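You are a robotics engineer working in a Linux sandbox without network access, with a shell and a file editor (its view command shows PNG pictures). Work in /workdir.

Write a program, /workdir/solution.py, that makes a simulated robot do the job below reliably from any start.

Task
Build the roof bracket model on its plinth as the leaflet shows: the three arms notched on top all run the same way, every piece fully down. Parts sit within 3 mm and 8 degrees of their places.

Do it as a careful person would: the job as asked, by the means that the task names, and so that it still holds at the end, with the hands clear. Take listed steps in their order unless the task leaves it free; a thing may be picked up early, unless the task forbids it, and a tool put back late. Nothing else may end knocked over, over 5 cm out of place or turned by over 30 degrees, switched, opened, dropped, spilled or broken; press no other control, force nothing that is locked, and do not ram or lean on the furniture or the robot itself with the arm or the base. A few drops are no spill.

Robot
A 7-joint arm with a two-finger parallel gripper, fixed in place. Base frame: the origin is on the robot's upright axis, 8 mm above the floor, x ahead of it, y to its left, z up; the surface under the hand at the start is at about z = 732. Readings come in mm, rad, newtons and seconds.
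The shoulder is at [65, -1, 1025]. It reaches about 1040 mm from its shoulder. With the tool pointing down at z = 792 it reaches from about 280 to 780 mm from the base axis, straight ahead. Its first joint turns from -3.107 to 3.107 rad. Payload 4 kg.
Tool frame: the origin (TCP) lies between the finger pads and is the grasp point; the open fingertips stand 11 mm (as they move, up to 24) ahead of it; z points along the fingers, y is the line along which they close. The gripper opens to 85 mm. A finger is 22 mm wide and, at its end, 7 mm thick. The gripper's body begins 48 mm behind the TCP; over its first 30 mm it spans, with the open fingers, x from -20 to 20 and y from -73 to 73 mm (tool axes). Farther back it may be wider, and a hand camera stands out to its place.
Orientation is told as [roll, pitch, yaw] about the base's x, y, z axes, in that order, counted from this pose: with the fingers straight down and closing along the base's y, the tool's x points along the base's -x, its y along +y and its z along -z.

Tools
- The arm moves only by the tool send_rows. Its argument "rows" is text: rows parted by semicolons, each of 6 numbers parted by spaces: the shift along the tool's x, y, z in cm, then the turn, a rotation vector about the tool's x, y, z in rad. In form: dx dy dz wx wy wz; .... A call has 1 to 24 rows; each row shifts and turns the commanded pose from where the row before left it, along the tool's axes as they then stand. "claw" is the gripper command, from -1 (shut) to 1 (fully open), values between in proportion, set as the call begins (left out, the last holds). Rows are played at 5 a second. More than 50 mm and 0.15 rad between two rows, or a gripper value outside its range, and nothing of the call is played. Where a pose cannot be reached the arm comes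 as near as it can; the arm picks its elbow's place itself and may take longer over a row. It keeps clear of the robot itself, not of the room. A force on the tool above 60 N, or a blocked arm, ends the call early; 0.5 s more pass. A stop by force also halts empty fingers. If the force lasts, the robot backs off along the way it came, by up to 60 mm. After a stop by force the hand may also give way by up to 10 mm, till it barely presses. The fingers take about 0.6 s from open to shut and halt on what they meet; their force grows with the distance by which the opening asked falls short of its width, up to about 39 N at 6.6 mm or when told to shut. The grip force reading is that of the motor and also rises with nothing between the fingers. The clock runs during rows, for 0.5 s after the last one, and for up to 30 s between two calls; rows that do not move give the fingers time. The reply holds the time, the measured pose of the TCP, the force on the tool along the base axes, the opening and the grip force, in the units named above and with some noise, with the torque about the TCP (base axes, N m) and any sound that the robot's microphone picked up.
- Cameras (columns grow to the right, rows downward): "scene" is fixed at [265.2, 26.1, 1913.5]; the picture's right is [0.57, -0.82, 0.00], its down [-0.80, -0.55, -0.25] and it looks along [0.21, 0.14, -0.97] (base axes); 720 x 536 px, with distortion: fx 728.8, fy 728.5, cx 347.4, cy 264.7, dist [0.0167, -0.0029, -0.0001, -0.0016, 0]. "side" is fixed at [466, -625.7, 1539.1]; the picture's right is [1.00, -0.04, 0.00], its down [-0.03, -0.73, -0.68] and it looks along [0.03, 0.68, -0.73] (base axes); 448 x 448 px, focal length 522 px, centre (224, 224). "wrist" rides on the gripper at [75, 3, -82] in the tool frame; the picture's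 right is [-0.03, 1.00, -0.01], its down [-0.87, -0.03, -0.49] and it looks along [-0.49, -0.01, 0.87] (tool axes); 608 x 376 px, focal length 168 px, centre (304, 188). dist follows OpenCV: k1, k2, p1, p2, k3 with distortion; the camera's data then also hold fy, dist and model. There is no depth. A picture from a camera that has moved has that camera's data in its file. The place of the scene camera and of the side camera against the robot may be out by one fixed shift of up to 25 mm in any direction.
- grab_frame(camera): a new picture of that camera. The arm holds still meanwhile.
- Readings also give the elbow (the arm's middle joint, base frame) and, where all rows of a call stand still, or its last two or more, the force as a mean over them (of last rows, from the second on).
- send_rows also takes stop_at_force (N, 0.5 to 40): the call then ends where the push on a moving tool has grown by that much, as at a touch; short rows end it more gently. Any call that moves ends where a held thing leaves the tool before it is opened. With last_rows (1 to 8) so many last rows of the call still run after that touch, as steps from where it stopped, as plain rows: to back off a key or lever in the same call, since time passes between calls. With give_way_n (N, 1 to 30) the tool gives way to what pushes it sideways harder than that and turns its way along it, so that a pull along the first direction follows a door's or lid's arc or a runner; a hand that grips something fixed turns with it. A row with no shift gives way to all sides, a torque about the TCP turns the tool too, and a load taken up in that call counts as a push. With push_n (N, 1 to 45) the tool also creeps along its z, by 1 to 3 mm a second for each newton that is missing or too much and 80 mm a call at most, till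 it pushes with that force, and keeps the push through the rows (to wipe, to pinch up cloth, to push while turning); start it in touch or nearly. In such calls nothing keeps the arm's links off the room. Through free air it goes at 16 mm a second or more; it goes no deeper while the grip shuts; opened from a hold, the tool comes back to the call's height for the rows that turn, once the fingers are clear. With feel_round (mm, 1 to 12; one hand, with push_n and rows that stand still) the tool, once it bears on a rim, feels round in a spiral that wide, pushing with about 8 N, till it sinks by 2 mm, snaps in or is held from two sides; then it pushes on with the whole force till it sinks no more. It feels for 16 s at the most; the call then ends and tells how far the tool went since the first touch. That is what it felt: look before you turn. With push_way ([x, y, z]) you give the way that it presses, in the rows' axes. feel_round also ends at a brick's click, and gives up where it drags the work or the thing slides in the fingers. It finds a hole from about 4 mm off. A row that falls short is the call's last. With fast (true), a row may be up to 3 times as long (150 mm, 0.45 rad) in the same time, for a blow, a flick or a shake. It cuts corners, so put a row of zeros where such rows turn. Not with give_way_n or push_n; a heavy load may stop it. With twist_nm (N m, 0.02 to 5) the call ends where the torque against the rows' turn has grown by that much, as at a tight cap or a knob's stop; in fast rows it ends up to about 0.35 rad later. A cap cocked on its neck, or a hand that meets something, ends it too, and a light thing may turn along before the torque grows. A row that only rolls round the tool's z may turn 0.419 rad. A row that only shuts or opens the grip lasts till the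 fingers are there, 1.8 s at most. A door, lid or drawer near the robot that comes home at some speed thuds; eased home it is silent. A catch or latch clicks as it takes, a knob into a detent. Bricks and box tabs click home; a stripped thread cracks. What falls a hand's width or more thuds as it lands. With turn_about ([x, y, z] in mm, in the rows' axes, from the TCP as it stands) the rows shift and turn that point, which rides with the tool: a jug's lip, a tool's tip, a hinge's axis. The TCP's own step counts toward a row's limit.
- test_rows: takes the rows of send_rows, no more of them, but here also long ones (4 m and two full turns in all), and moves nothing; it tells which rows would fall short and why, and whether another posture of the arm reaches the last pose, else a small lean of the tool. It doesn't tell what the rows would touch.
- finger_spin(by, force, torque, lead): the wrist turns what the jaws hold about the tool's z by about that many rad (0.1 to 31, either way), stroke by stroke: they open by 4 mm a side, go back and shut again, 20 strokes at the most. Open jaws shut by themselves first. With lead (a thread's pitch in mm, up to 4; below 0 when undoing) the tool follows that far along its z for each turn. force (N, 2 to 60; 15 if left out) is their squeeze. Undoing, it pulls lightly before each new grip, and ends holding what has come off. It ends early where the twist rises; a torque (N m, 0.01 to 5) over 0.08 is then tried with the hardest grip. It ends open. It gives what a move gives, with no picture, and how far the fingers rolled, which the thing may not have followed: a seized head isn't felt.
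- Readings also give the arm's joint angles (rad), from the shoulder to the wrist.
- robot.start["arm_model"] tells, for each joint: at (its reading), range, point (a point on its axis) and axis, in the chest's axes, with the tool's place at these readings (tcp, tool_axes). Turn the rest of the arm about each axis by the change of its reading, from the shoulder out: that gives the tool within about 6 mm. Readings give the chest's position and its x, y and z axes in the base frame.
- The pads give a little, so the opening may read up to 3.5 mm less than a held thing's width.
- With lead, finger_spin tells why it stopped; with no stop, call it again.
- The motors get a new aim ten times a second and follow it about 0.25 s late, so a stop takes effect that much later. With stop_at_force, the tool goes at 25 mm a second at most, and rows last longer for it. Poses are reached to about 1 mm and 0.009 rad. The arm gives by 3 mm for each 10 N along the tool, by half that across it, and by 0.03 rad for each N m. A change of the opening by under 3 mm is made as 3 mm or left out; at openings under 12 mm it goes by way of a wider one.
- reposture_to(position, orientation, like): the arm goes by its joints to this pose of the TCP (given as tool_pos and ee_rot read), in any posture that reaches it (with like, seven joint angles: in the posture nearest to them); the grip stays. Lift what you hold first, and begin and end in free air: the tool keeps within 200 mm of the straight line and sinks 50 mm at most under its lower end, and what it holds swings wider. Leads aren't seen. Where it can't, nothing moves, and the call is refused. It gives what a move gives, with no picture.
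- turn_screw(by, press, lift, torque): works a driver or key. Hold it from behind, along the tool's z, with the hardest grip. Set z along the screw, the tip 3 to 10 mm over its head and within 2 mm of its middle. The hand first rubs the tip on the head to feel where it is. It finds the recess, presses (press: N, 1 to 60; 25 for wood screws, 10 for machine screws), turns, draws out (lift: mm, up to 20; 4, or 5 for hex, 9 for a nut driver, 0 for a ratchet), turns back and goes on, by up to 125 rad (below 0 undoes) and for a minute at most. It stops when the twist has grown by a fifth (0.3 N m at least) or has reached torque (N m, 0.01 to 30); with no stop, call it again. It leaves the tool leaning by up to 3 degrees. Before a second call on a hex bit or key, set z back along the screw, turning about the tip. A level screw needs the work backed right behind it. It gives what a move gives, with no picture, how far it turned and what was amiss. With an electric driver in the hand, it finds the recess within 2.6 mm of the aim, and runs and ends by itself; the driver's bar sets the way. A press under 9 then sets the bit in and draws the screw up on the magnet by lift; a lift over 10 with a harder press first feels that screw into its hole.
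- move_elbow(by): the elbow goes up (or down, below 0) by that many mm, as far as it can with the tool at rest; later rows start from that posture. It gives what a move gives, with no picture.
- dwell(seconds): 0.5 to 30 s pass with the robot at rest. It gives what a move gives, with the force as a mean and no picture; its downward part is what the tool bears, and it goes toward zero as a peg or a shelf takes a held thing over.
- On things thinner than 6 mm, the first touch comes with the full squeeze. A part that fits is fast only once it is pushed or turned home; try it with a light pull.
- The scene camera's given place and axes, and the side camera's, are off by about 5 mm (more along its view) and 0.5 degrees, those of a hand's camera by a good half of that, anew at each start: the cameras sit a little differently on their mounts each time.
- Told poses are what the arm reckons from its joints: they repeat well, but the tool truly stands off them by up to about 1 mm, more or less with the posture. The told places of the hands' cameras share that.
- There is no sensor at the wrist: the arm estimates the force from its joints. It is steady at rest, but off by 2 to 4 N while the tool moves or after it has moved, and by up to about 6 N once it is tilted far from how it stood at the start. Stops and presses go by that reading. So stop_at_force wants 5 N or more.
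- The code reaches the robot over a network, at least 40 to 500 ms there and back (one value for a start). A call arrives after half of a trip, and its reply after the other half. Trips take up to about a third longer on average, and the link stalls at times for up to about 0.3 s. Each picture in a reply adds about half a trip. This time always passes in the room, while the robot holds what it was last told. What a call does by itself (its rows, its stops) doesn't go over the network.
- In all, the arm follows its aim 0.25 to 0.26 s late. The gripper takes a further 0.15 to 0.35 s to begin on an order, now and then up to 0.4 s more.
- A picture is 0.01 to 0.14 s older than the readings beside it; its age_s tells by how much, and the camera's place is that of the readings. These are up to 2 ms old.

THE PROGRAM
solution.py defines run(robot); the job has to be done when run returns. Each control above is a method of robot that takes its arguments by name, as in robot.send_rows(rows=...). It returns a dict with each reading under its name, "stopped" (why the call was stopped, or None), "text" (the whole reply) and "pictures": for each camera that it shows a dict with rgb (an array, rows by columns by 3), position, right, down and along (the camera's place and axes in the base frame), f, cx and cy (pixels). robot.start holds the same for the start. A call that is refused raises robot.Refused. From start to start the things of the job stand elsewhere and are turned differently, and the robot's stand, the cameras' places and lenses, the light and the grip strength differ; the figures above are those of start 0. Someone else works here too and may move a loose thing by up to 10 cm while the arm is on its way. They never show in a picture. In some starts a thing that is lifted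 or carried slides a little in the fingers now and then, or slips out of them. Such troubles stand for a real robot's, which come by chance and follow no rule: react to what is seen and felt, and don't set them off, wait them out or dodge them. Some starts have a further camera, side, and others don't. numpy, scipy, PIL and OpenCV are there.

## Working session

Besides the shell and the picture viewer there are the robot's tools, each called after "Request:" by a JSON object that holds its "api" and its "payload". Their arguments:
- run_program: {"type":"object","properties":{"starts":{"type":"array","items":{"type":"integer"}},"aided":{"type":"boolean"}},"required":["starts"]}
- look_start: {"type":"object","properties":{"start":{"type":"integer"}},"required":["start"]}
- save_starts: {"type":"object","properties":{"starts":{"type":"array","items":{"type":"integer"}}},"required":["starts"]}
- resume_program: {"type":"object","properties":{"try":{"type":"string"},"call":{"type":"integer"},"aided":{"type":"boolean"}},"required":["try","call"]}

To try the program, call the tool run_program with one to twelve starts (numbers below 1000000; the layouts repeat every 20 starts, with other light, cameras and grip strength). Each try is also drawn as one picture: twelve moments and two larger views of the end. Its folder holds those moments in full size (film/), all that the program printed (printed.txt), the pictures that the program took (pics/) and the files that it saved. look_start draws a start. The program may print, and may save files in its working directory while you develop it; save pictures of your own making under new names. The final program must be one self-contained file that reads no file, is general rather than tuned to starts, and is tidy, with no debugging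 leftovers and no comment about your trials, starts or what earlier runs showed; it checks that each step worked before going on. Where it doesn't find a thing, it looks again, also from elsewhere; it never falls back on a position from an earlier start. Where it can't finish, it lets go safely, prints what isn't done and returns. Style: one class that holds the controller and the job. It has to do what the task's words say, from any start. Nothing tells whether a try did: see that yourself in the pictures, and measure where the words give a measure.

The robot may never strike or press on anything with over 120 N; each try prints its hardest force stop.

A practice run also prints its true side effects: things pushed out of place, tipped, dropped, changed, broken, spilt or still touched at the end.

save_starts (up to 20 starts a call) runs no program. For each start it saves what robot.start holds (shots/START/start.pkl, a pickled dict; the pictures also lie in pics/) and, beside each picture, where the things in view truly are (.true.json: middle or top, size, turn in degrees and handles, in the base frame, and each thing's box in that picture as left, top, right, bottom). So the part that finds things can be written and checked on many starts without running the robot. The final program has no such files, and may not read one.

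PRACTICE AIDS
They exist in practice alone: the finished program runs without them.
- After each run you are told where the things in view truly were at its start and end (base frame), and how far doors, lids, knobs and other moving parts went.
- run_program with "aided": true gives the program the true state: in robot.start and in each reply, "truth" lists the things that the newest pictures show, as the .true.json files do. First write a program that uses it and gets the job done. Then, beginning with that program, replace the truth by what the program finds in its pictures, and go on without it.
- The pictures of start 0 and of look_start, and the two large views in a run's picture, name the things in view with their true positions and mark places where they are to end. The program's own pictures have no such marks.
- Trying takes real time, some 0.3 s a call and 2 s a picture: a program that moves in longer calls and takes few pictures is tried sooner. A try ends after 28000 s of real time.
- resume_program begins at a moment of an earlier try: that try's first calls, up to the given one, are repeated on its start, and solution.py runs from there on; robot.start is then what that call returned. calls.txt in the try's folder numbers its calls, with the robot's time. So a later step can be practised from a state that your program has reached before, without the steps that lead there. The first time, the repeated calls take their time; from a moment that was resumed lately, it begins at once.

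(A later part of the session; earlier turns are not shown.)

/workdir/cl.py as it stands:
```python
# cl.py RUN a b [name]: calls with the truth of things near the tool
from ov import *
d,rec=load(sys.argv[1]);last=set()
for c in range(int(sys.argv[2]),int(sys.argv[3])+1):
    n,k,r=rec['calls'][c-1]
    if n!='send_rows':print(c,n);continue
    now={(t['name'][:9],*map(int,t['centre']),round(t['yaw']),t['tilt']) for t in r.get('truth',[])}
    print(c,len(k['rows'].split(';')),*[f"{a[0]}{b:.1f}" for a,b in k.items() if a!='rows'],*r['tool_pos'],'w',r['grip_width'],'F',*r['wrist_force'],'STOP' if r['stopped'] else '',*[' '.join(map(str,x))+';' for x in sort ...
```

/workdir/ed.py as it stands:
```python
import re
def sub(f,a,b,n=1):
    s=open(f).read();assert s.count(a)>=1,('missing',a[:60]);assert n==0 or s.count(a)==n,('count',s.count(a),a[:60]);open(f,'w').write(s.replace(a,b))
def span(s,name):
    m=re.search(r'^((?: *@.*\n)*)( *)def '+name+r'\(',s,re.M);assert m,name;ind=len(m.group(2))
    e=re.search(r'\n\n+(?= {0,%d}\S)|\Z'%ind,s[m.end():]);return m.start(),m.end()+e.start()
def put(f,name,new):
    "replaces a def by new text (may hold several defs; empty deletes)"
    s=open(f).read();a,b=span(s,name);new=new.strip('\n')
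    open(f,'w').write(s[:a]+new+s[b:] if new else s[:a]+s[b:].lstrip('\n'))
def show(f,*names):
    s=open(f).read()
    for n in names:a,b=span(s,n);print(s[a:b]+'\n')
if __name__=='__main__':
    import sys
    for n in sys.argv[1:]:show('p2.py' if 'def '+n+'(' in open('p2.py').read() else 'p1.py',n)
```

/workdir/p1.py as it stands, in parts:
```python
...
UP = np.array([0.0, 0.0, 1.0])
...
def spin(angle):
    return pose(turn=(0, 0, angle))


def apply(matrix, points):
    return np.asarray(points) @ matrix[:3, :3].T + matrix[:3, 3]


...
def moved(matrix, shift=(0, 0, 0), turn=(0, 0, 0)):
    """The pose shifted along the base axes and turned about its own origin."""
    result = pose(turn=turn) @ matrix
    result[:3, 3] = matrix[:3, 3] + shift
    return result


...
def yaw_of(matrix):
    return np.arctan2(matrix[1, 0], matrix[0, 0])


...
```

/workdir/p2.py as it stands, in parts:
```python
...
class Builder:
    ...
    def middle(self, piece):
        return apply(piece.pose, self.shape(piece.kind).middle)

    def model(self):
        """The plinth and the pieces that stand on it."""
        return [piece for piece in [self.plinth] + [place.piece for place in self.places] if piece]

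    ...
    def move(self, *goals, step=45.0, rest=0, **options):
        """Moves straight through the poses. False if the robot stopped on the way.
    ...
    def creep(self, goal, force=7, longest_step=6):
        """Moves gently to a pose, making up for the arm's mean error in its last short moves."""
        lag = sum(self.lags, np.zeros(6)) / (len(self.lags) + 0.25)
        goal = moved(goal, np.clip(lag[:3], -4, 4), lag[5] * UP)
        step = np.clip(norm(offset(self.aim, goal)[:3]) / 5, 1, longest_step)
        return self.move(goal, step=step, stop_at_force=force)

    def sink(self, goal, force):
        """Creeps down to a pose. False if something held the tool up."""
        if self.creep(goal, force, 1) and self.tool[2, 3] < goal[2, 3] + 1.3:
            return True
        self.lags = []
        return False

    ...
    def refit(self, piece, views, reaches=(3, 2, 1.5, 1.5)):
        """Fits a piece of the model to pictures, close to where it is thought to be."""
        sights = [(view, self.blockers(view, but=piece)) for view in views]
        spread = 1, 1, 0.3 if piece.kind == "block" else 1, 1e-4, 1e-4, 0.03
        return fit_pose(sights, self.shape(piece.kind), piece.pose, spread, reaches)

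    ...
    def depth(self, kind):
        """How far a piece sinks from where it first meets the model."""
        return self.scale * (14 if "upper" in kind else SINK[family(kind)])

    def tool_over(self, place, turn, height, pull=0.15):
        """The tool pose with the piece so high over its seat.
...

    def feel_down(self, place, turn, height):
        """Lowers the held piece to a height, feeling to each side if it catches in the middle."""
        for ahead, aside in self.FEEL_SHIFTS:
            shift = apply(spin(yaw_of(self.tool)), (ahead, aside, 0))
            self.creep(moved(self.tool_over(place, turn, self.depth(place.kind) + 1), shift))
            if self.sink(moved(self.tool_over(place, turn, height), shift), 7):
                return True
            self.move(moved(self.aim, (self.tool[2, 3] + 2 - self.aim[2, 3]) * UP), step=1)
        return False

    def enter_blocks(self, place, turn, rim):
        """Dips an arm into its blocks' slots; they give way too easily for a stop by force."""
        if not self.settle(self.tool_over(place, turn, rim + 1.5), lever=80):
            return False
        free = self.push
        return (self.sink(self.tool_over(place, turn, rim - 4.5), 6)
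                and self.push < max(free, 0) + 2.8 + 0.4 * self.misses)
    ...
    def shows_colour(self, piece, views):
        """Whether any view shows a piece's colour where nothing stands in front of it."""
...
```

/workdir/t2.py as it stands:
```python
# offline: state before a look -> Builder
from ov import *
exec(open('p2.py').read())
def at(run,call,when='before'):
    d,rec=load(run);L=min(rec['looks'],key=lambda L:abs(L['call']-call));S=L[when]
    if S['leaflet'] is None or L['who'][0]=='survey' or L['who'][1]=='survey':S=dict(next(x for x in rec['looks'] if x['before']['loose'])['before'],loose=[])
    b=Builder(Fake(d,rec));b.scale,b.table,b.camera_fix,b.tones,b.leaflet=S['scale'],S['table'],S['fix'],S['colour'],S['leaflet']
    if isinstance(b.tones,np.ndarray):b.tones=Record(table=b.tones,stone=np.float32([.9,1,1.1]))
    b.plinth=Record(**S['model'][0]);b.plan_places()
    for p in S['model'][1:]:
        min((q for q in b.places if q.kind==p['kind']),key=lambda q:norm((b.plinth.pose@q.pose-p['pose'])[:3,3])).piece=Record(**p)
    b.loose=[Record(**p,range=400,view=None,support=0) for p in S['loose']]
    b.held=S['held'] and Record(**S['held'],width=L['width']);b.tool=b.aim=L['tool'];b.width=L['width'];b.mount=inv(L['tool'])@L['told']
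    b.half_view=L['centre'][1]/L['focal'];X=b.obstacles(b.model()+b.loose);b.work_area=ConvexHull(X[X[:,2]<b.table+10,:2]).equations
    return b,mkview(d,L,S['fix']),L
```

```bash
cd /workdir && cat > _e.py <<'E'
from ed import *
f='p2.py'
put(f,'feel_down','''
    def feel_down(self, place, turn, height):
        """Lowers the held piece to a height, feeling to each side if it catches in the middle.

        The round column hardly shows whether it has turned in the fingers, so that is felt too.
        """
        grip, twists = self.held.grip, (0, 0.09, -0.09) if place.kind == "column" else (0,)
        for (ahead, aside), twist in list(product(self.FEEL_SHIFTS, twists))[:9]:
            self.held.grip = grip @ spin(twist)
            shift = apply(spin(yaw_of(self.tool)), (ahead, aside, 0))
            self.creep(moved(self.tool_over(place, turn, self.depth(place.kind) + 1), shift))
            if self.sink(moved(self.tool_over(place, turn, height), shift), 7):
                return True
            self.move(moved(self.aim, (self.tool[2, 3] + 2 - self.aim[2, 3]) * UP), step=1)
        return False
''')
E
python3 _e.py; python3 cl.py 030_start55 30 100 "stone" | grep -B1 stone | cut -c1-120; grep -n "upper long does not" runs/030_start61/log.txt; grep -B22 "upper long does not" runs/030_start61/log.txt | sed 's/ [0-9]*s\]/]/; s/stopped in row.*aske//' | grep -v bearers | cut -c1-130 ; python3 ov.py 030_start61 2 1 before 308 310
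```

```text
61 1 c0.2 339.3 252.9 828.4 w 50.8 F 0.5 1.0 -1.3 
62 13 656.1 387.8 836.1 w 50.8 F -0.2 2.9 -1.2  stone pli 464 386 764 53 0;
219:[423 589s]  !! put_on the upper long does not go down
[380] pick upper long(366.1,-191.0,747.8 y112.8 t0.0) upper long(376.3,-215.3,787.6 y-67.2 t180.0)
[391]  held [-0.61 0.04 0.09 | -0.00 0.02 -0.14] T[upper long  [-0.1, 0.1, 1.4] y0.1 t0]
[391] picked w 20.4 exp 20.26 grip [-0.49 0.04 -0.05 | -0.00 0.02 -0.14] q3 0.13
[391] put_on list1
[391]  line_up list1
[393]   held [-0.22 -0.02 0.01 | 0.00 0.20 0.01] T[upper long  [-0.5, -0.0, 1.5] y0.6 t0]
[395]   held [-0.21 -0.02 0.01 | 0.00 0.18 0.01] T[upper long  [0.3, 0.1, 1.5] y0.6 t0]
[399]   held [0.02 -0.00 0.02 | 0.00 0.01 -0.00] T[upper long  [-0.4, -0.5, 2.6] y0.2 t2]
[403]  settled True 7 [-0.28 0.11 -0.55 | 0.00 0.11 0.20]
[404]  entered upper long push 1.5 [-0.18 -0.28 -0.65 | 0.00 -0.00 0.20]
[405]  home False upper long push 3.2
[407]  line_up list1
[409]   held [-0.02 -0.00 0.02 | 0.00 0.01 0.00] T[upper long  [0.5, -0.1, 2.1] y-0.3 t1]
[411]   held [-0.01 -0.01 0.00 | 0.00 0.12 0.00] T[upper long  [-0.3, -0.7, 2.0] y-0.3 t1]
[415]   held [0.01 -0.01 0.00 | 0.00 -0.02 0.00] T[upper long  [-0.0, 0.3, 2.5] y-0.0 t1]
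[419]  settled True 7 [-0.07 0.42 -0.23 | -0.12 0.10 -0.11]
[420]  entered upper long push -0.8 [0.22 0.08 0.07 | -0.12 0.10 -0.11]
[421]  home False upper long push 3.8
[423]  !! put_on the upper long does not go down
```

View /workdir/v/a.png

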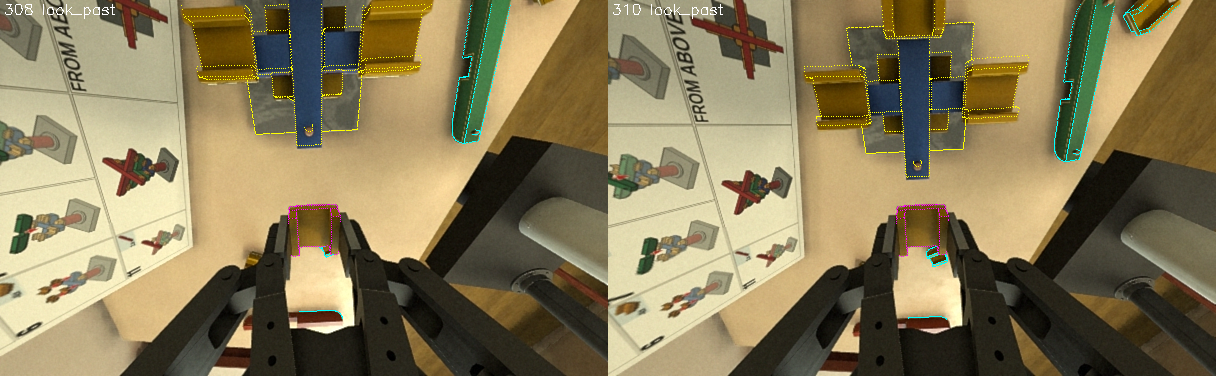

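```bash
cd /workdir && python3 ed.py feel_down measure_bearers && cat > t42.py <<'E'
from t2 import *
views=[]
for c in (308,310):b,v,L=at('030_start61',c);views.append(v)
for p in b.model()[3:5]:
    f=b.refit(p,views);print(p.kind,round(f.support,2),round(f.seen),b.shows_colour(p,views))
E
python3 t42.py; grep -h "is not where it was" runs/02[5-9]*/printed.txt runs/030*/printed.txt | sort | uniq -c; python3 cl.py 030_start55 58 66 | cut -c1-150
```

```text
    def feel_down(self, place, turn, height):
        """Lowers the held piece to a height, feeling to each side if it catches in the middle.

        The round column hardly shows whether it has turned in the fingers, so that is felt too.
        """
        grip, twists = self.held.grip, (0, 0.09, -0.09) if place.kind == "column" else (0,)
        for (ahead, aside), twist in list(product(self.FEEL_SHIFTS, twists))[:9]:
            self.held.grip = grip @ spin(twist)
            shift = apply(spin(yaw_of(self.tool)), (ahead, aside, 0))
            self.creep(moved(self.tool_over(place, turn, self.depth(place.kind) + 1), shift))
            if self.sink(moved(self.tool_over(place, turn, height), shift), 7):
                return True
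            self.move(moved(self.aim, (self.tool[2, 3] + 2 - self.aim[2, 3]) * UP), step=1)
        return False

    def measure_bearers(self, place, views):
        for piece in self.bearers(place):
            fit = self.refit(piece, views)
            if fit.support > 0.45:
                piece.pose = fit.pose
            elif fit.seen > 40:
                raise RuntimeError(f"the {piece.kind} is not where it was")

lower short 0.44 148 True
upper short 0.85 280 True
      2 Setback: the block is not where it was.
      1 Setback: the cap is not where it was.
      1 Setback: the lower short is not where it was.
      4 Setback: the plinth is not where it was.
      2 Setback: the upper long is not where it was.
58 1 337.2 275.2 832.9 w 42.8 F -0.8 2.1 -3.5 
59 2 339.3 252.8 828.5 w 42.8 F 0.5 1.0 -1.3 
60 grab_frame
61 1 c0.2 339.3 252.9 828.4 w 50.8 F 0.5 1.0 -1.3 
62 13 656.1 387.8 836.1 w 50.8 F -0.2 2.9 -1.2  stone pli 464 386 764 53 0;
63 grab_frame
64 6 s12.0 667.3 396.1 803.8 w 50.8 F 0.4 0.3 -0.6 
65 6 s9.0 670.4 398.4 777.9 w 50.8 F -0.7 -1.2 -0.7 
66 grab_frame
```

```bash
cd /workdir && ls && cat mk.sh && python3 ed.py measure_bearers feel_down && diff p2.py p2_030.py; diff p1.py p1_030.py
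```

```text
__pycache__
_e.py
batch.sh
calls.py
cl.py
col.py
dev.py
e1.py
e2.py
e3.py
ed.py
gap.py
geo1.py
geo2.py
geo3.py
hooks.py
lab.py
lg.sh
m.py
mk.sh
mont.py
ov.py
ov2.py
p1.py
p1_025.py
p1_028.py
p1_029.py
p1_030.py
p2.py
p2_025.py
p2_028.py
p2_029.py
p2_030.py
pics
replay.py
runs
score.py
shots
show.py
show2.py
show3.py
sim.py
solution.py
start0
t1.py
t10.py
t11.py
t12.py
t13.py
t14.py
t15.py
t16.py
t17.py
t18.py
t19.py
t2.py
t20.py
t21.py
t22.py
t23.py
t24.py
t25.py
t26.py
t27.py
t28.py
t29.py
t3.py
t30.py
t31.py
t32.py
t33.py
t34.py
t35.py
t36.py
t37.py
t38.py
t39.py
t4.py
t40.py
t41.py
t42.py
t5.py
t6.py
t7.py
t8.py
t9.py
trk.py
v
vis0.py
x1.py
x2.py
x3.py
xlib.py
#!/bin/sh
# builds solution.py; "final" leaves out the harness
cd /workdir
if [ "$1" = final ]; then cat p1.py p2.py > solution.py; else
{ cat p1.py p2.py; echo; echo "HOOKS = r'''"; cat hooks.py $1; echo "'''"; cat dev.py; } > solution.py; fi
python3 -m py_compile solution.py
    def measure_bearers(self, place, views):
        for piece in self.bearers(place):
            fit = self.refit(piece, views)
            if fit.support > 0.45:
                piece.pose = fit.pose
            elif fit.seen > 40:
                raise RuntimeError(f"the {piece.kind} is not where it was")

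    def feel_down(self, place, turn, height):
        """Lowers the held piece to a height, feeling to each side if it catches in the middle.

        The round column hardly shows whether it has turned in the fingers, so that is felt too.
        """
        grip, twists = self.held.grip, (0, 0.09, -0.09) if place.kind == "column" else (0,)
        for (ahead, aside), twist in list(product(self.FEEL_SHIFTS, twists))[:9]:
            self.held.grip = grip @ spin(twist)
            shift = apply(spin(yaw_of(self.tool)), (ahead, aside, 0))
            self.creep(moved(self.tool_over(place, turn, self.depth(place.kind) + 1), shift))
            if self.sink(moved(self.tool_over(place, turn, height), shift), 7):
                return True
            self.move(moved(self.aim, (self.tool[2, 3] + 2 - self.aim[2, 3]) * UP), step=1)
        return False

1213,1219c1213,1214
<         """Lowers the held piece to a height, feeling to each side if it catches in the middle.
< 
<         The round column hardly shows whether it has turned in the fingers, so that is felt too.
<         """
<         grip, twists = self.held.grip, (0, 0.09, -0.09) if place.kind == "column" else (0,)
<         for (ahead, aside), twist in list(product(self.FEEL_SHIFTS, twists))[:9]:
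<             self.held.grip = grip @ spin(twist)
---
>         """Lowers the held piece to a height, feeling to each side if it catches in the middle."""
>         for ahead, aside in self.FEEL_SHIFTS:
```

```bash
cd /workdir && cat p1.py
```

```text
"""Builds the roof bracket model on its plinth.

The hand camera finds every piece by fitting a model of its shape to the edges in
the pictures. Each piece is measured on the table, in the fingers and against
what it is to rest on, is lowered by touch, and is checked before the next one.
Lengths are in mm, angles in rad; a pose is a 4 x 4 matrix in the base frame.
"""
from collections import Counter
from contextlib import suppress
from functools import lru_cache
from itertools import product
from types import SimpleNamespace as Record

import cv2
import numpy as np
from numpy.linalg import inv, norm
from scipy.spatial import ConvexHull
from scipy.spatial.transform import Rotation

PI = np.pi
UP = np.array([0.0, 0.0, 1.0])
TABLE_GUESS = 735.0
FULL_OPEN = 85.0

# The kit at scale 1. A piece's origin is the middle of its underside; x runs along
# an arm and along a block's slot.
RED, GREEN, BLUE, ORANGE, STONE, TABLE = range(6)
COLOUR = {"plinth": STONE, "column": RED, "cap": ORANGE, "block": ORANGE,
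          "lower short": BLUE, "upper short": BLUE, "lower long": GREEN,
          "upper long": GREEN, "lower beam": RED, "upper beam": RED}
HALF_LENGTH = {"short": 62.0, "long": 94.0, "beam": 124.0}
PEG_AT = {"short": 48.0, "long": 80.0}
SEAT = {"plinth": 32.0, "column": 55.0, "cap": 20.0, "block": 13.0,
        "short": 28.0, "long": 28.0}
SINK = {"column": 10.0, "cap": 10.0, "block": 7.0, "short": 12.0, "long": 8.5, "beam": 8.5}

# The leaflet's sheet, its lean, and its drawings as shares of its width and height.
SHEET = np.array([420.0, 297.0])
SHEET_LEAN = 0.58
DRAWINGS = [(u, v) for u in (.12, .31, .5, .69, .88) for v in (.44, .72)] + [
    (.12, .15), (.405, .15), (.79, .15)]
BLANKS = [(u, v) for u in (.215, .405, .595, .785) for v in (.4, .68)] + [
    (u, v) for u in (.26, .55, .65, .93) for v in (.08, .18)]


# ---------------------------------------------------------------- poses

def pose(shift=(0, 0, 0), turn=(0, 0, 0)):
    matrix = np.eye(4)
    matrix[:3, :3] = cv2.Rodrigues(np.array(turn, float))[0]
    matrix[:3, 3] = shift
    return matrix


def spin(angle):
    return pose(turn=(0, 0, angle))


def apply(matrix, points):
    return np.asarray(points) @ matrix[:3, :3].T + matrix[:3, 3]


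def offset(start, end):
    """The shift and the turn, along the base axes, from one pose to another."""
    turn = Rotation.from_matrix(end[:3, :3] @ start[:3, :3].T).as_rotvec()
    return np.r_[end[:3, 3] - start[:3, 3], turn]


def moved(matrix, shift=(0, 0, 0), turn=(0, 0, 0)):
    """The pose shifted along the base axes and turned about its own origin."""
    result = pose(turn=turn) @ matrix
    result[:3, 3] = matrix[:3, 3] + shift
    return result


def wrap(angle, period=2 * PI):
    return (angle + period / 2) % period - period / 2


def yaw_of(matrix):
    return np.arctan2(matrix[1, 0], matrix[0, 0])


def tilt_of(matrix):
    return np.arccos(np.clip(matrix[2, 2], -1, 1))


def heading(angle):
    return np.array([np.cos(angle), np.sin(angle), 0.0])


def apart(a, b):
    """The level distance between two poses."""
    return norm(a[:2, 3] - b[:2, 3])


# ---------------------------------------------------------------- shapes

def family(kind):
    return kind.split()[-1]


def partner(kind):
    """The arm that crosses an arm."""
    return ("upper " if "lower" in kind else "lower ") + family(kind)


def is_bar(kind):
    return family(kind) in HALF_LENGTH


def hues_of(kind):
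    """The colours that a piece may show; in shade or glare red and orange look alike."""
    return [RED, ORANGE] if COLOUR[kind] in (RED, ORANGE) else [COLOUR[kind]]


def symmetry(kind):
    """The smallest turn about its upright axis that leaves a piece looking the same."""
    return PI if kind == "block" or is_bar(kind) else PI / 2


def box(xs, ys, zs):
    return np.array(list(product(xs, ys, zs)), float)


def squares(*levels):
    return np.vstack([box((-half, half), (-half, half), [z]) for half, z in levels])


def rings(*levels, sides=32, x=0):
    return np.array([radius * heading(2 * PI * i / sides) + (x, 0, z)
                     for radius, z in levels for i in range(sides)])


def solids_of(kind):
    """A piece as convex solids, each given by its corners."""
    if kind == "plinth":
        return [squares((70, 0), (70, 22.7)), rings((34.1, 22.7), (34.1, 31.8)),
                squares((6.9, 31.8), (6.9, 41))]
    if kind == "column":
        return [rings((22, 0), (22, 42), (21, 48), (19.5, 54.9)),
                squares((6.9, 54.9), (6.9, 64))]
    if kind == "cap":
        return [squares((20, 0), (22.3, 6.5)), squares((22.3, 6.5), (27, 13), (27, 19.9))] + [
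            box((10.7 * a, 26.8 * a), (10.7 * b, 26.8 * b), (19.9, 31.7))
            for a, b in product((-1, 1), repeat=2)]
    if kind == "block":
        return [squares((11.5, 0), (12.7, 4.5)), squares((12.7, 4.5), (16, 8.5), (16, 13))] + [
            box((-15.7, 15.7), (10.7 * a, 15.8 * a), (13, 21.5)) for a in (-1, 1)]
    half, sides, top = HALF_LENGTH[family(kind)], (-9.85, 9.85), 27.7
    curve = [(0, 17), (2.5, 10.5), (8, 4.8), (16, 1.7), (26, 0)]
    outline = [(10.9, 0), (10.9, top), (half, top)] + [(half - x, z) for x, z in curve]
    solids = [np.array([(a * x, y, z) for x, z in outline for y in sides]) for a in (-1, 1)]
    solids.append(box((-10.9, 10.9), sides, (0, 13.5) if "lower" in kind else (14.3, top)))
    if family(kind) in PEG_AT:
        solids += [rings((3, top), (3, 33.8), (1.7, 35), sides=12, x=a * PEG_AT[family(kind)])
                   for a in (-1, 1)]
    return solids


def faces_of(solid):
    return np.unique(ConvexHull(solid).equations.round(6), axis=0)


def outside(faces, points):
    """How far each point lies outside a convex solid; below 0 within it."""
    return (points @ faces[:, :3].T + faces[:, 3]).max(1)


def edge_samples(solid):
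    """Rows of point, step along the edge, and the normals of the two faces that meet there."""
    hull, rows = ConvexHull(solid), []
    for face, corner in product(range(len(hull.simplices)), range(3)):
        other = hull.neighbors[face, corner]
        first, second = hull.equations[face, :3], hull.equations[other, :3]
        if other > face and first @ second < 0.9999:
            a, b = solid[np.delete(hull.simplices[face], corner)]
            count = max(1, round(norm(b - a) / 1.5))
            step = (b - a) / count
            rows += [(a + (i + 0.5) * step, step, first, second) for i in range(count)]
    return np.array(rows)


def box_skin(low, high, spacing):
    """Points that cover the surface of a box."""
    grid = box(*(np.linspace(a, b, int((b - a) / spacing) + 2) for a, b in zip(low, high)))
    return grid[(np.isclose(grid, low) | np.isclose(grid, high)).any(1)]


@lru_cache(maxsize=64)
def shape_of(kind, scale):
    """A piece's solids, bounds and edges, without the seams where its solids join."""
    solids = [solid * scale for solid in solids_of(kind)]
    faces = [faces_of(solid) for solid in solids]
    edges = []
    for own, solid in zip(faces, solids):
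        rows = edge_samples(solid)
        out = rows[:, 2] + rows[:, 3]
        out /= norm(out, axis=1, keepdims=True)
        side = np.cross(rows[:, 1] / norm(rows[:, 1], axis=1, keepdims=True), out)
        free = np.ones(len(rows), bool)
        for angle, other in product(np.linspace(-2, 2, 6), faces):
            if other is not own:
                probe = rows[:, 0] + 0.3 * (np.cos(angle) * out + np.sin(angle) * side)
                free &= outside(other, probe) > 0
        edges.append(np.concatenate([rows, out[:, None]], axis=1)[free])
    corners, edges = np.vstack(solids), np.vstack(edges)
    low, high = corners.min(0), corners.max(0)
    skin = np.vstack([box_skin(part.min(0), part.max(0), 7)
                      for part in (solids if kind == "plinth" else [corners])])
    grid = box(*(np.arange(a + 2, b, 3) for a, b in zip(low, high)))
    core = grid[np.min([outside(own, grid) for own in faces], axis=0) < -1]
    return Record(solids=solids, faces=faces, edges=edges, skin=skin, core=core, corners=corners,
                  low=low, high=high, middle=(low + high) / 2, radius=norm(high - low) / 2)


def largest_shift(shape, start, end):
    return norm(apply(start, shape.corners) - apply(end, shape.corners), axis=1).max()


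def resting_turns(kind):
    """The ways in which a piece can lie on the table, upright first."""
    rolls = {"column": [PI / 2], "cap": [1.08, PI / 2, PI], "block": [1.08, PI / 2, PI],
             "short": [PI / 2], "long": [PI / 2], "beam": [PI / 2, PI]}[family(kind)]
    pitches = [1.08, PI / 2] if kind == "block" else []
    return [(0, 0, 0)] + [(a, 0, 0) for a in rolls] + [(0, a, 0) for a in pitches]


def lowest(shape, where):
    return (shape.corners @ where[2, :3]).min() + where[2, 3]


def resting_pose(shape, turn, yaw, spot):
    """The pose of a piece that lies so turned with its middle over a spot of the table."""
    matrix = spin(yaw) @ pose(turn=turn)
    return moved(matrix, spot - np.r_[apply(matrix, shape.middle)[:2], lowest(shape, matrix)])


def tip_ahead(width):
    """How far the fingertips stand ahead of the TCP at an opening."""
    return np.sqrt(57.15 ** 2 - (width / 2 - 4.9) ** 2) - 32.4


def hand_boxes(width, margin=0.0):
    """The hand as (low, high) corners in the tool frame; all but the fingers get the margin."""
    tip, half = tip_ahead(width), width / 2
    fingers = [((-11, half, tip - 8), (11, half + 8.5, tip)),
               ((-11, half, tip - 40), (11, half + 14, tip - 8))]
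    links = [((-20, half - 3, -78), (20, min(half + 38, 73), tip - 42))]
    body = [((-38, -66, -100), (38, 66, -50)), ((-42, -42, -350), (42, 42, -100)),
            ((-85, -52, -205), (0, 52, -150)), ((45, -27, -120), (104, 27, -68))]
    grow = np.array([[-margin], [margin]])
    side = np.concatenate([fingers, links + grow])
    return np.concatenate([side, np.sort(side * (1, -1, 1), axis=1), body + grow])


@lru_cache(maxsize=90)
def hand_shape(width):
    """A closer model of the hand: what hides things from its camera, and its outer corners."""
    tip, half = tip_ahead(width), width / 2
    boxes = [box(*zip(low, high)) for low, high in hand_boxes(width, margin=5)]
    link = np.vstack([box((-21, 21), (half, half + 30), [tip - 41]),
                      box((-21, 21), (6, 69), (-68, -90))])
    palm = np.vstack([box((-11, 11), (-38, 38), [-48]), box((-39, 39), (-39, 39), (-67, -100))])
    solids = boxes[:2] + boxes[3:5] + [link, link * (1, -1, 1), palm]
    return Record(faces=[faces_of(solid) - (0, 0, 0, 0.7) for solid in solids],
                  corners=np.vstack(solids + boxes[7:]))


def box_distance(points, low, high):
    return norm(np.maximum(np.maximum(low - points, points - high), 0), axis=1).min(initial=99)


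def sheet_points(shares):
    """Points of the leaflet, from the middle of its foot; x leads away from the reader."""
    across, up = ((np.array(shares) - (0.5, 0)) * SHEET).T
    return np.c_[up * np.sin(SHEET_LEAN), -across, up * np.cos(SHEET_LEAN)]


# ---------------------------------------------------------------- pictures

def project(view, points):
    local = apply(inv(view.camera), points)
    return view.focal * local[..., :2] / np.maximum(local[..., 2:], 5) + view.centre


def onto_level(view, pixels, height):
    """Where the rays of pixels meet a level plane."""
    flat = (np.asarray(pixels) - view.centre) / view.focal
    rays = flat @ view.camera[:3, :2].T + view.camera[:3, 2]
    eye = view.camera[:3, 3]
    return eye + rays * (height - eye[2]) / np.minimum(rays[..., 2:], -0.05)


def in_picture(view, pixels, border=3):
    return ((pixels > border) & (pixels < np.array(view.rgb.shape[1::-1]) - 1 - border)).all(-1)


def sample(image, pixels, method=cv2.INTER_LINEAR):
    """The image's values at a two-dimensional array of pixels; zero outside."""
    return cv2.remap(image, np.clip(pixels, -9, 9999).astype(np.float32), None, method)


def shadowed(solids_faces, points, eye):
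    """Which points one of the convex solids hides from the eye."""
    hidden = np.zeros(len(points), bool)
    for faces in solids_faces:
        near, far = points @ faces[:, :3].T + faces[:, 3], faces[:, :3] @ eye + faces[:, 3]
        cut = near / (near - far + 1e-12)
        enter = np.where(near > 0, np.where(far < 0, cut, 2), 0).max(1)
        leave = np.where((near <= 0) & (far > 0), cut, 1).min(1)
        hidden |= enter < leave
    return hidden


def fill(size, outlines):
    mask = np.zeros(size, np.uint8)
    for outline in outlines:
        corners = np.round(np.clip(outline, -5000, 5000) * 8).astype(np.int32)
        cv2.fillConvexPoly(mask, cv2.convexHull(corners), 1, shift=3)
    return mask


def silhouette(view, solids, where, grow=0):
    mask = fill(view.rgb.shape[:2], [project(view, apply(where, solid)) for solid in solids])
    return cv2.dilate(mask, np.ones((2 * grow + 1,) * 2, np.uint8)) > 0


def hand_mask(view):
    rows, columns = view.rgb.shape[:2]
    grid = np.stack(np.meshgrid(np.arange(1.5, columns, 4), np.arange(1.5, rows, 4)), -1)
    flat = (grid.reshape(-1, 2) - view.centre) / view.focal
    mount = inv(view.tool) @ view.camera
    far = apply(mount, 300 * np.c_[flat, np.ones(len(flat))])
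    mask = shadowed(hand_shape(round(view.width)).faces, far, mount[:3, 3])
    return cv2.resize(mask.reshape(grid.shape[:2]).astype(np.float32), (columns, rows)) > 0.3


def contrast_of(rgb):
    """The picture at a standard exposure, with colour counting for more than shade."""
    grey = rgb.mean(2, keepdims=True)
    image = (rgb - 0.6 * grey) * 190 / max(np.percentile(grey, 75), 90)
    return cv2.GaussianBlur(image.astype(np.float32), (0, 0), 0.6)


def hue_and_strength(image):
    red, green, blue = np.moveaxis(image, 2, 0)
    warm, yellow = red - (green + blue) / 2, 0.866 * (green - blue)
    hue = (np.degrees(np.arctan2(yellow, warm)) + 70) % 360 - 70
    return hue, np.hypot(warm, yellow) / (image.max(2) + 0.05)


def ramp(values, none, full):
    return np.clip((values - none) / (full - none), 0, 1)


def colour_maps(view, tones):
    """How much each pixel has of each colour.

    Colours are judged against the tones of the table and the stone, so that a cast drops out.
    """
    image = cv2.GaussianBlur(view.rgb.astype(np.float32), (0, 0), 0.8) / tones.table
    hue, strength = hue_and_strength(image)
    cool_hue, cool_strength = hue_and_strength(image / tones.stone)
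    border = np.clip(42 * strength, 17, 28)
    return np.array([(hue < border + 2) * ramp(strength, 0.06, 0.24),
                     (abs(hue - 147) < 52) * ramp(strength, 0.06, 0.2),
                     (abs(cool_hue - 235) < 40) * ramp(cool_strength, 0.08, 0.24),
                     (abs(hue - border - 23) < 25) * ramp(strength, 0.14, 0.26),
                     (abs(hue - 225) < 55) * (strength > 0.045) * ramp(image[..., 0], 1.1, 0.6),
                     (strength < 0.13) & (image.max(2) > 0.35)], np.float32)


def surrounded(mask, background, share):
    """Those patches of a mask that have such a share of background round them."""
    count, labels = cv2.connectedComponents(mask.astype(np.uint8))
    rim = cv2.dilate(labels.astype(np.float32), np.ones((9, 9)))[~mask].astype(int)
    enough = np.bincount(rim, background[~mask], count) > share * np.bincount(rim, minlength=count)
    return mask & enough[labels]


def match_outline(view, evidence, shape, guesses, reach):
    """Slides each guessed pose over the table to where it covers the most evidence."""
    cell, eye = max(1.0, shape.radius / 45), view.camera[:3, 3]
    middle = apply(guesses[0], shape.middle)
    half, slack = int(1.5 * shape.radius / cell), int(reach / cell)
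    steps = np.arange(-half - slack, half + slack + 1) * cell
    level = middle + np.stack(np.meshgrid(steps, steps, [0]), -1)[:, :, 0]
    ground = sample(evidence, project(view, level))
    results = []
    for guess in guesses:
        rays = [apply(guess, solid) - eye for solid in shape.solids]
        flat = [eye + ray * (middle[2] - eye[2]) / ray[:, 2:] - middle for ray in rays]
        template = fill((2 * half + 1,) * 2, [points[:, :2] / cell + half for points in flat])
        scores = cv2.matchTemplate(ground, template.astype(np.float32), cv2.TM_CCORR)
        _, score, _, spot = cv2.minMaxLoc(scores)
        shift = np.r_[(np.array(spot) - slack) * cell, 0]
        results.append(Record(pose=moved(guess, shift), fill=score / template.sum(),
                              cover=score * (cell / (eye[2] - middle[2])) ** 2))
    return results


def find_edges(view, shape, where, blockers, reach):
    """Pairs the visible edges of a piece with the picture's edges within reach (pixels).

    Gives the points, their misses in pixels, the slopes of those misses per mm of
    shift, a weight for each and how well the picture bears each out (0 to 1).
    """
    eye = view.camera[:3, 3]
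    points, steps, first, second, out = shape.edges.transpose(1, 0, 2)
    sight = apply(inv(where), eye) - points
    facing = ((sight * first).sum(1) > 0).astype(int) + ((sight * second).sum(1) > 0)
    keep = np.flatnonzero((facing == 1) | ((facing == 2) & ((first * second).sum(1) < 0.6)))
    keep = keep[in_picture(view, project(view, apply(where, points[keep])), reach + 3)]
    hand = (hand_shape(round(view.width)).faces, view.tool)
    for faces, place in [(shape.faces, where), hand] + blockers:
        back = inv(place)
        lifted = apply(back @ where, points[keep] + 0.1 * out[keep])
        keep = keep[~shadowed(faces, lifted, apply(back, eye))]
    if len(keep) < 8:
        return None
    spots = apply(where, points[keep])
    pixels = project(view, spots)
    along = project(view, apply(where, points[keep] + steps[keep])) - pixels
    length = norm(along, axis=1) + 1e-9
    along /= length[:, None]
    across = along[:, ::-1] * (1, -1)

    taps = np.arange(-reach - 1, reach + 1.1, 0.5)
    lines = pixels[:, None] + taps[:, None] * across[:, None]
    profile = sum(sample(view.contrast, lines + side * along[:, None], cv2.INTER_CUBIC)
                  for side in (-0.8, 0, 0.8)) / 3
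    change = norm(profile[:, 2:] - profile[:, :-2], axis=2)
    before, here, after, taps = change[:, :-2], change[:, 1:-1], change[:, 2:], taps[2:-2]
    peaks = here * ((here >= before) & (here > after))
    best = np.arange(len(keep)), (peaks * np.exp(-(taps / reach) ** 2)).argmax(1)
    fine = (before - after)[best] / np.minimum((before - 2 * here + after)[best], -1e-6)
    miss = taps[best[1]] + 0.25 * np.clip(fine, -1, 1)
    clear = np.clip(peaks[best] / 6, 0, 1) ** 2

    local = apply(inv(view.camera), spots)
    slopes = np.c_[across, -(across * local[:, :2]).sum(1) / local[:, 2]]
    slopes = (slopes * view.focal / local[:, 2:]) @ view.camera[:3, :3].T
    share = np.minimum(length / 2, 1) * np.where(facing[keep] == 1, 1, 0.4)
    return Record(spots=spots, miss=miss, slopes=slopes, weight=share * clear, share=share,
                  support=clear * np.exp(-(miss / 0.9) ** 2))


def robust_step(slopes, miss, weight, spread, drift, reach):
    """A least-squares step that ignores outliers and holds drift to about spread."""
    slopes, step = slopes * spread, np.zeros(len(spread))
    for _ in range(6):
        trust = weight / (1 + ((miss - slopes @ step) / (0.35 * reach)) ** 2) ** 2
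        step = np.linalg.solve((slopes.T * trust) @ slopes + np.eye(len(spread)),
                               (slopes.T * trust) @ miss - drift / spread)
    return step * spread


def fit_pose(sights, shape, guess, spread, reaches=(4, 3, 2, 1.5, 1.5), trust=(1, 1, 1),
             pivot=None):
    """Refines a pose on (view, blockers) pairs.

    spread tells how far it may shift along each axis and turn about its middle or a pivot,
    trust how much the edges that face along each axis count. The result holds the share of
    the edges that the pictures bear out, in which an arm's few crosswise edges count for
    more, and a score to compare guesses.
    """
    centre = pose(shape.middle if pivot is None else apply(inv(guess), pivot))
    start = now = guess @ centre
    for reach in reaches:
        found = [find_edges(view, shape, now @ inv(centre), blockers, reach)
                 for view, blockers in sights]
        found = [edges for edges in found if edges]
        if not found:
            return Record(pose=guess, support=0.0, score=0.0, seen=0.0)
        edges = Record(**{name: np.concatenate([vars(each)[name] for each in found])
                          for name in vars(found[0])})
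        facing = edges.slopes / norm(edges.slopes, axis=1, keepdims=True)
        slopes = np.c_[edges.slopes, np.cross(edges.spots - now[:3, 3], edges.slopes)]
        step = robust_step(slopes, edges.miss, edges.weight * (facing ** 2 @ trust),
                           np.array(spread), offset(start, now), reach)
        now = moved(now, step[:3], step[3:])
    seen, crosswise = edges.share.sum(), edges.share * (facing @ now[:3, 0]) ** 2
    support = (0.65 * edges.share @ edges.support / seen
               + 0.35 * (crosswise @ edges.support + 0.8) / (crosswise.sum() + 2))
    return Record(pose=now @ inv(centre), support=support, seen=seen,
                  score=(edges.share + crosswise) @ (edges.support - 0.35))


def search_pose(sights, evidence, shape, guess, spread, random, also=()):
    """Finds a piece that may be anywhere within spread of a guess, turned in any way.

    Scattered poses climb towards the evidence of the views. The edges then decide among
    these and any poses of the piece's middle that are also to be tried.
    """
    centre, spread = guess @ pose(shape.middle), np.array(spread, float)
    points = 0.96 * (random.choice(shape.edges[:, 0], 120) - shape.middle)

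    def rate(states, blur):
        turns = Rotation.from_rotvec(states[:, 3:]).as_matrix() @ centre[:3, :3]
        clouds = points @ turns.transpose(0, 2, 1) + centre[:3, 3] + states[:, None, :3]
        total = 0
        for (view, _), image in zip(sights, evidence):
            pixels = project(view, clouds)
            u, v = (pixels - pixels.mean(1, keepdims=True)).T
            extent = abs((u * u).mean(0) * (v * v).mean(0) - (u * v).mean(0) ** 2) ** 0.25
            total += extent * sample(cv2.GaussianBlur(image, (0, 0), blur), pixels).mean(1)
        return total

    states = random.uniform(-1, 1, (12000, 6)) * spread
    states = states[np.argsort(-rate(states, 5))[:48]]
    stride = np.minimum(spread / 2, (12, 12, 12, 0.3, 0.3, 0.3))
    for size in 0.85 ** np.arange(16):
        trials = states + size * stride * random.normal(size=(40, *states.shape))
        trials = np.concatenate([[states], np.clip(trials[1:], -spread, spread)])
        best = rate(trials.reshape(-1, 6), 0.7 + 3 * size).reshape(40, -1).argmax(0)
        states = trials[best, np.arange(len(states))]
    starts = [moved(centre, state[:3], state[3:]) for state in states] + list(also)
    fits = [fit_pose(sights, shape, start @ pose(-shape.middle), stride, (4, 3, 2))
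            for start in starts]
    fits = [fit_pose(sights, shape, fit.pose, stride)
            for fit in sorted(fits, key=lambda fit: -fit.score)[:8]]
    return max(fits, key=lambda fit: fit.score)
```

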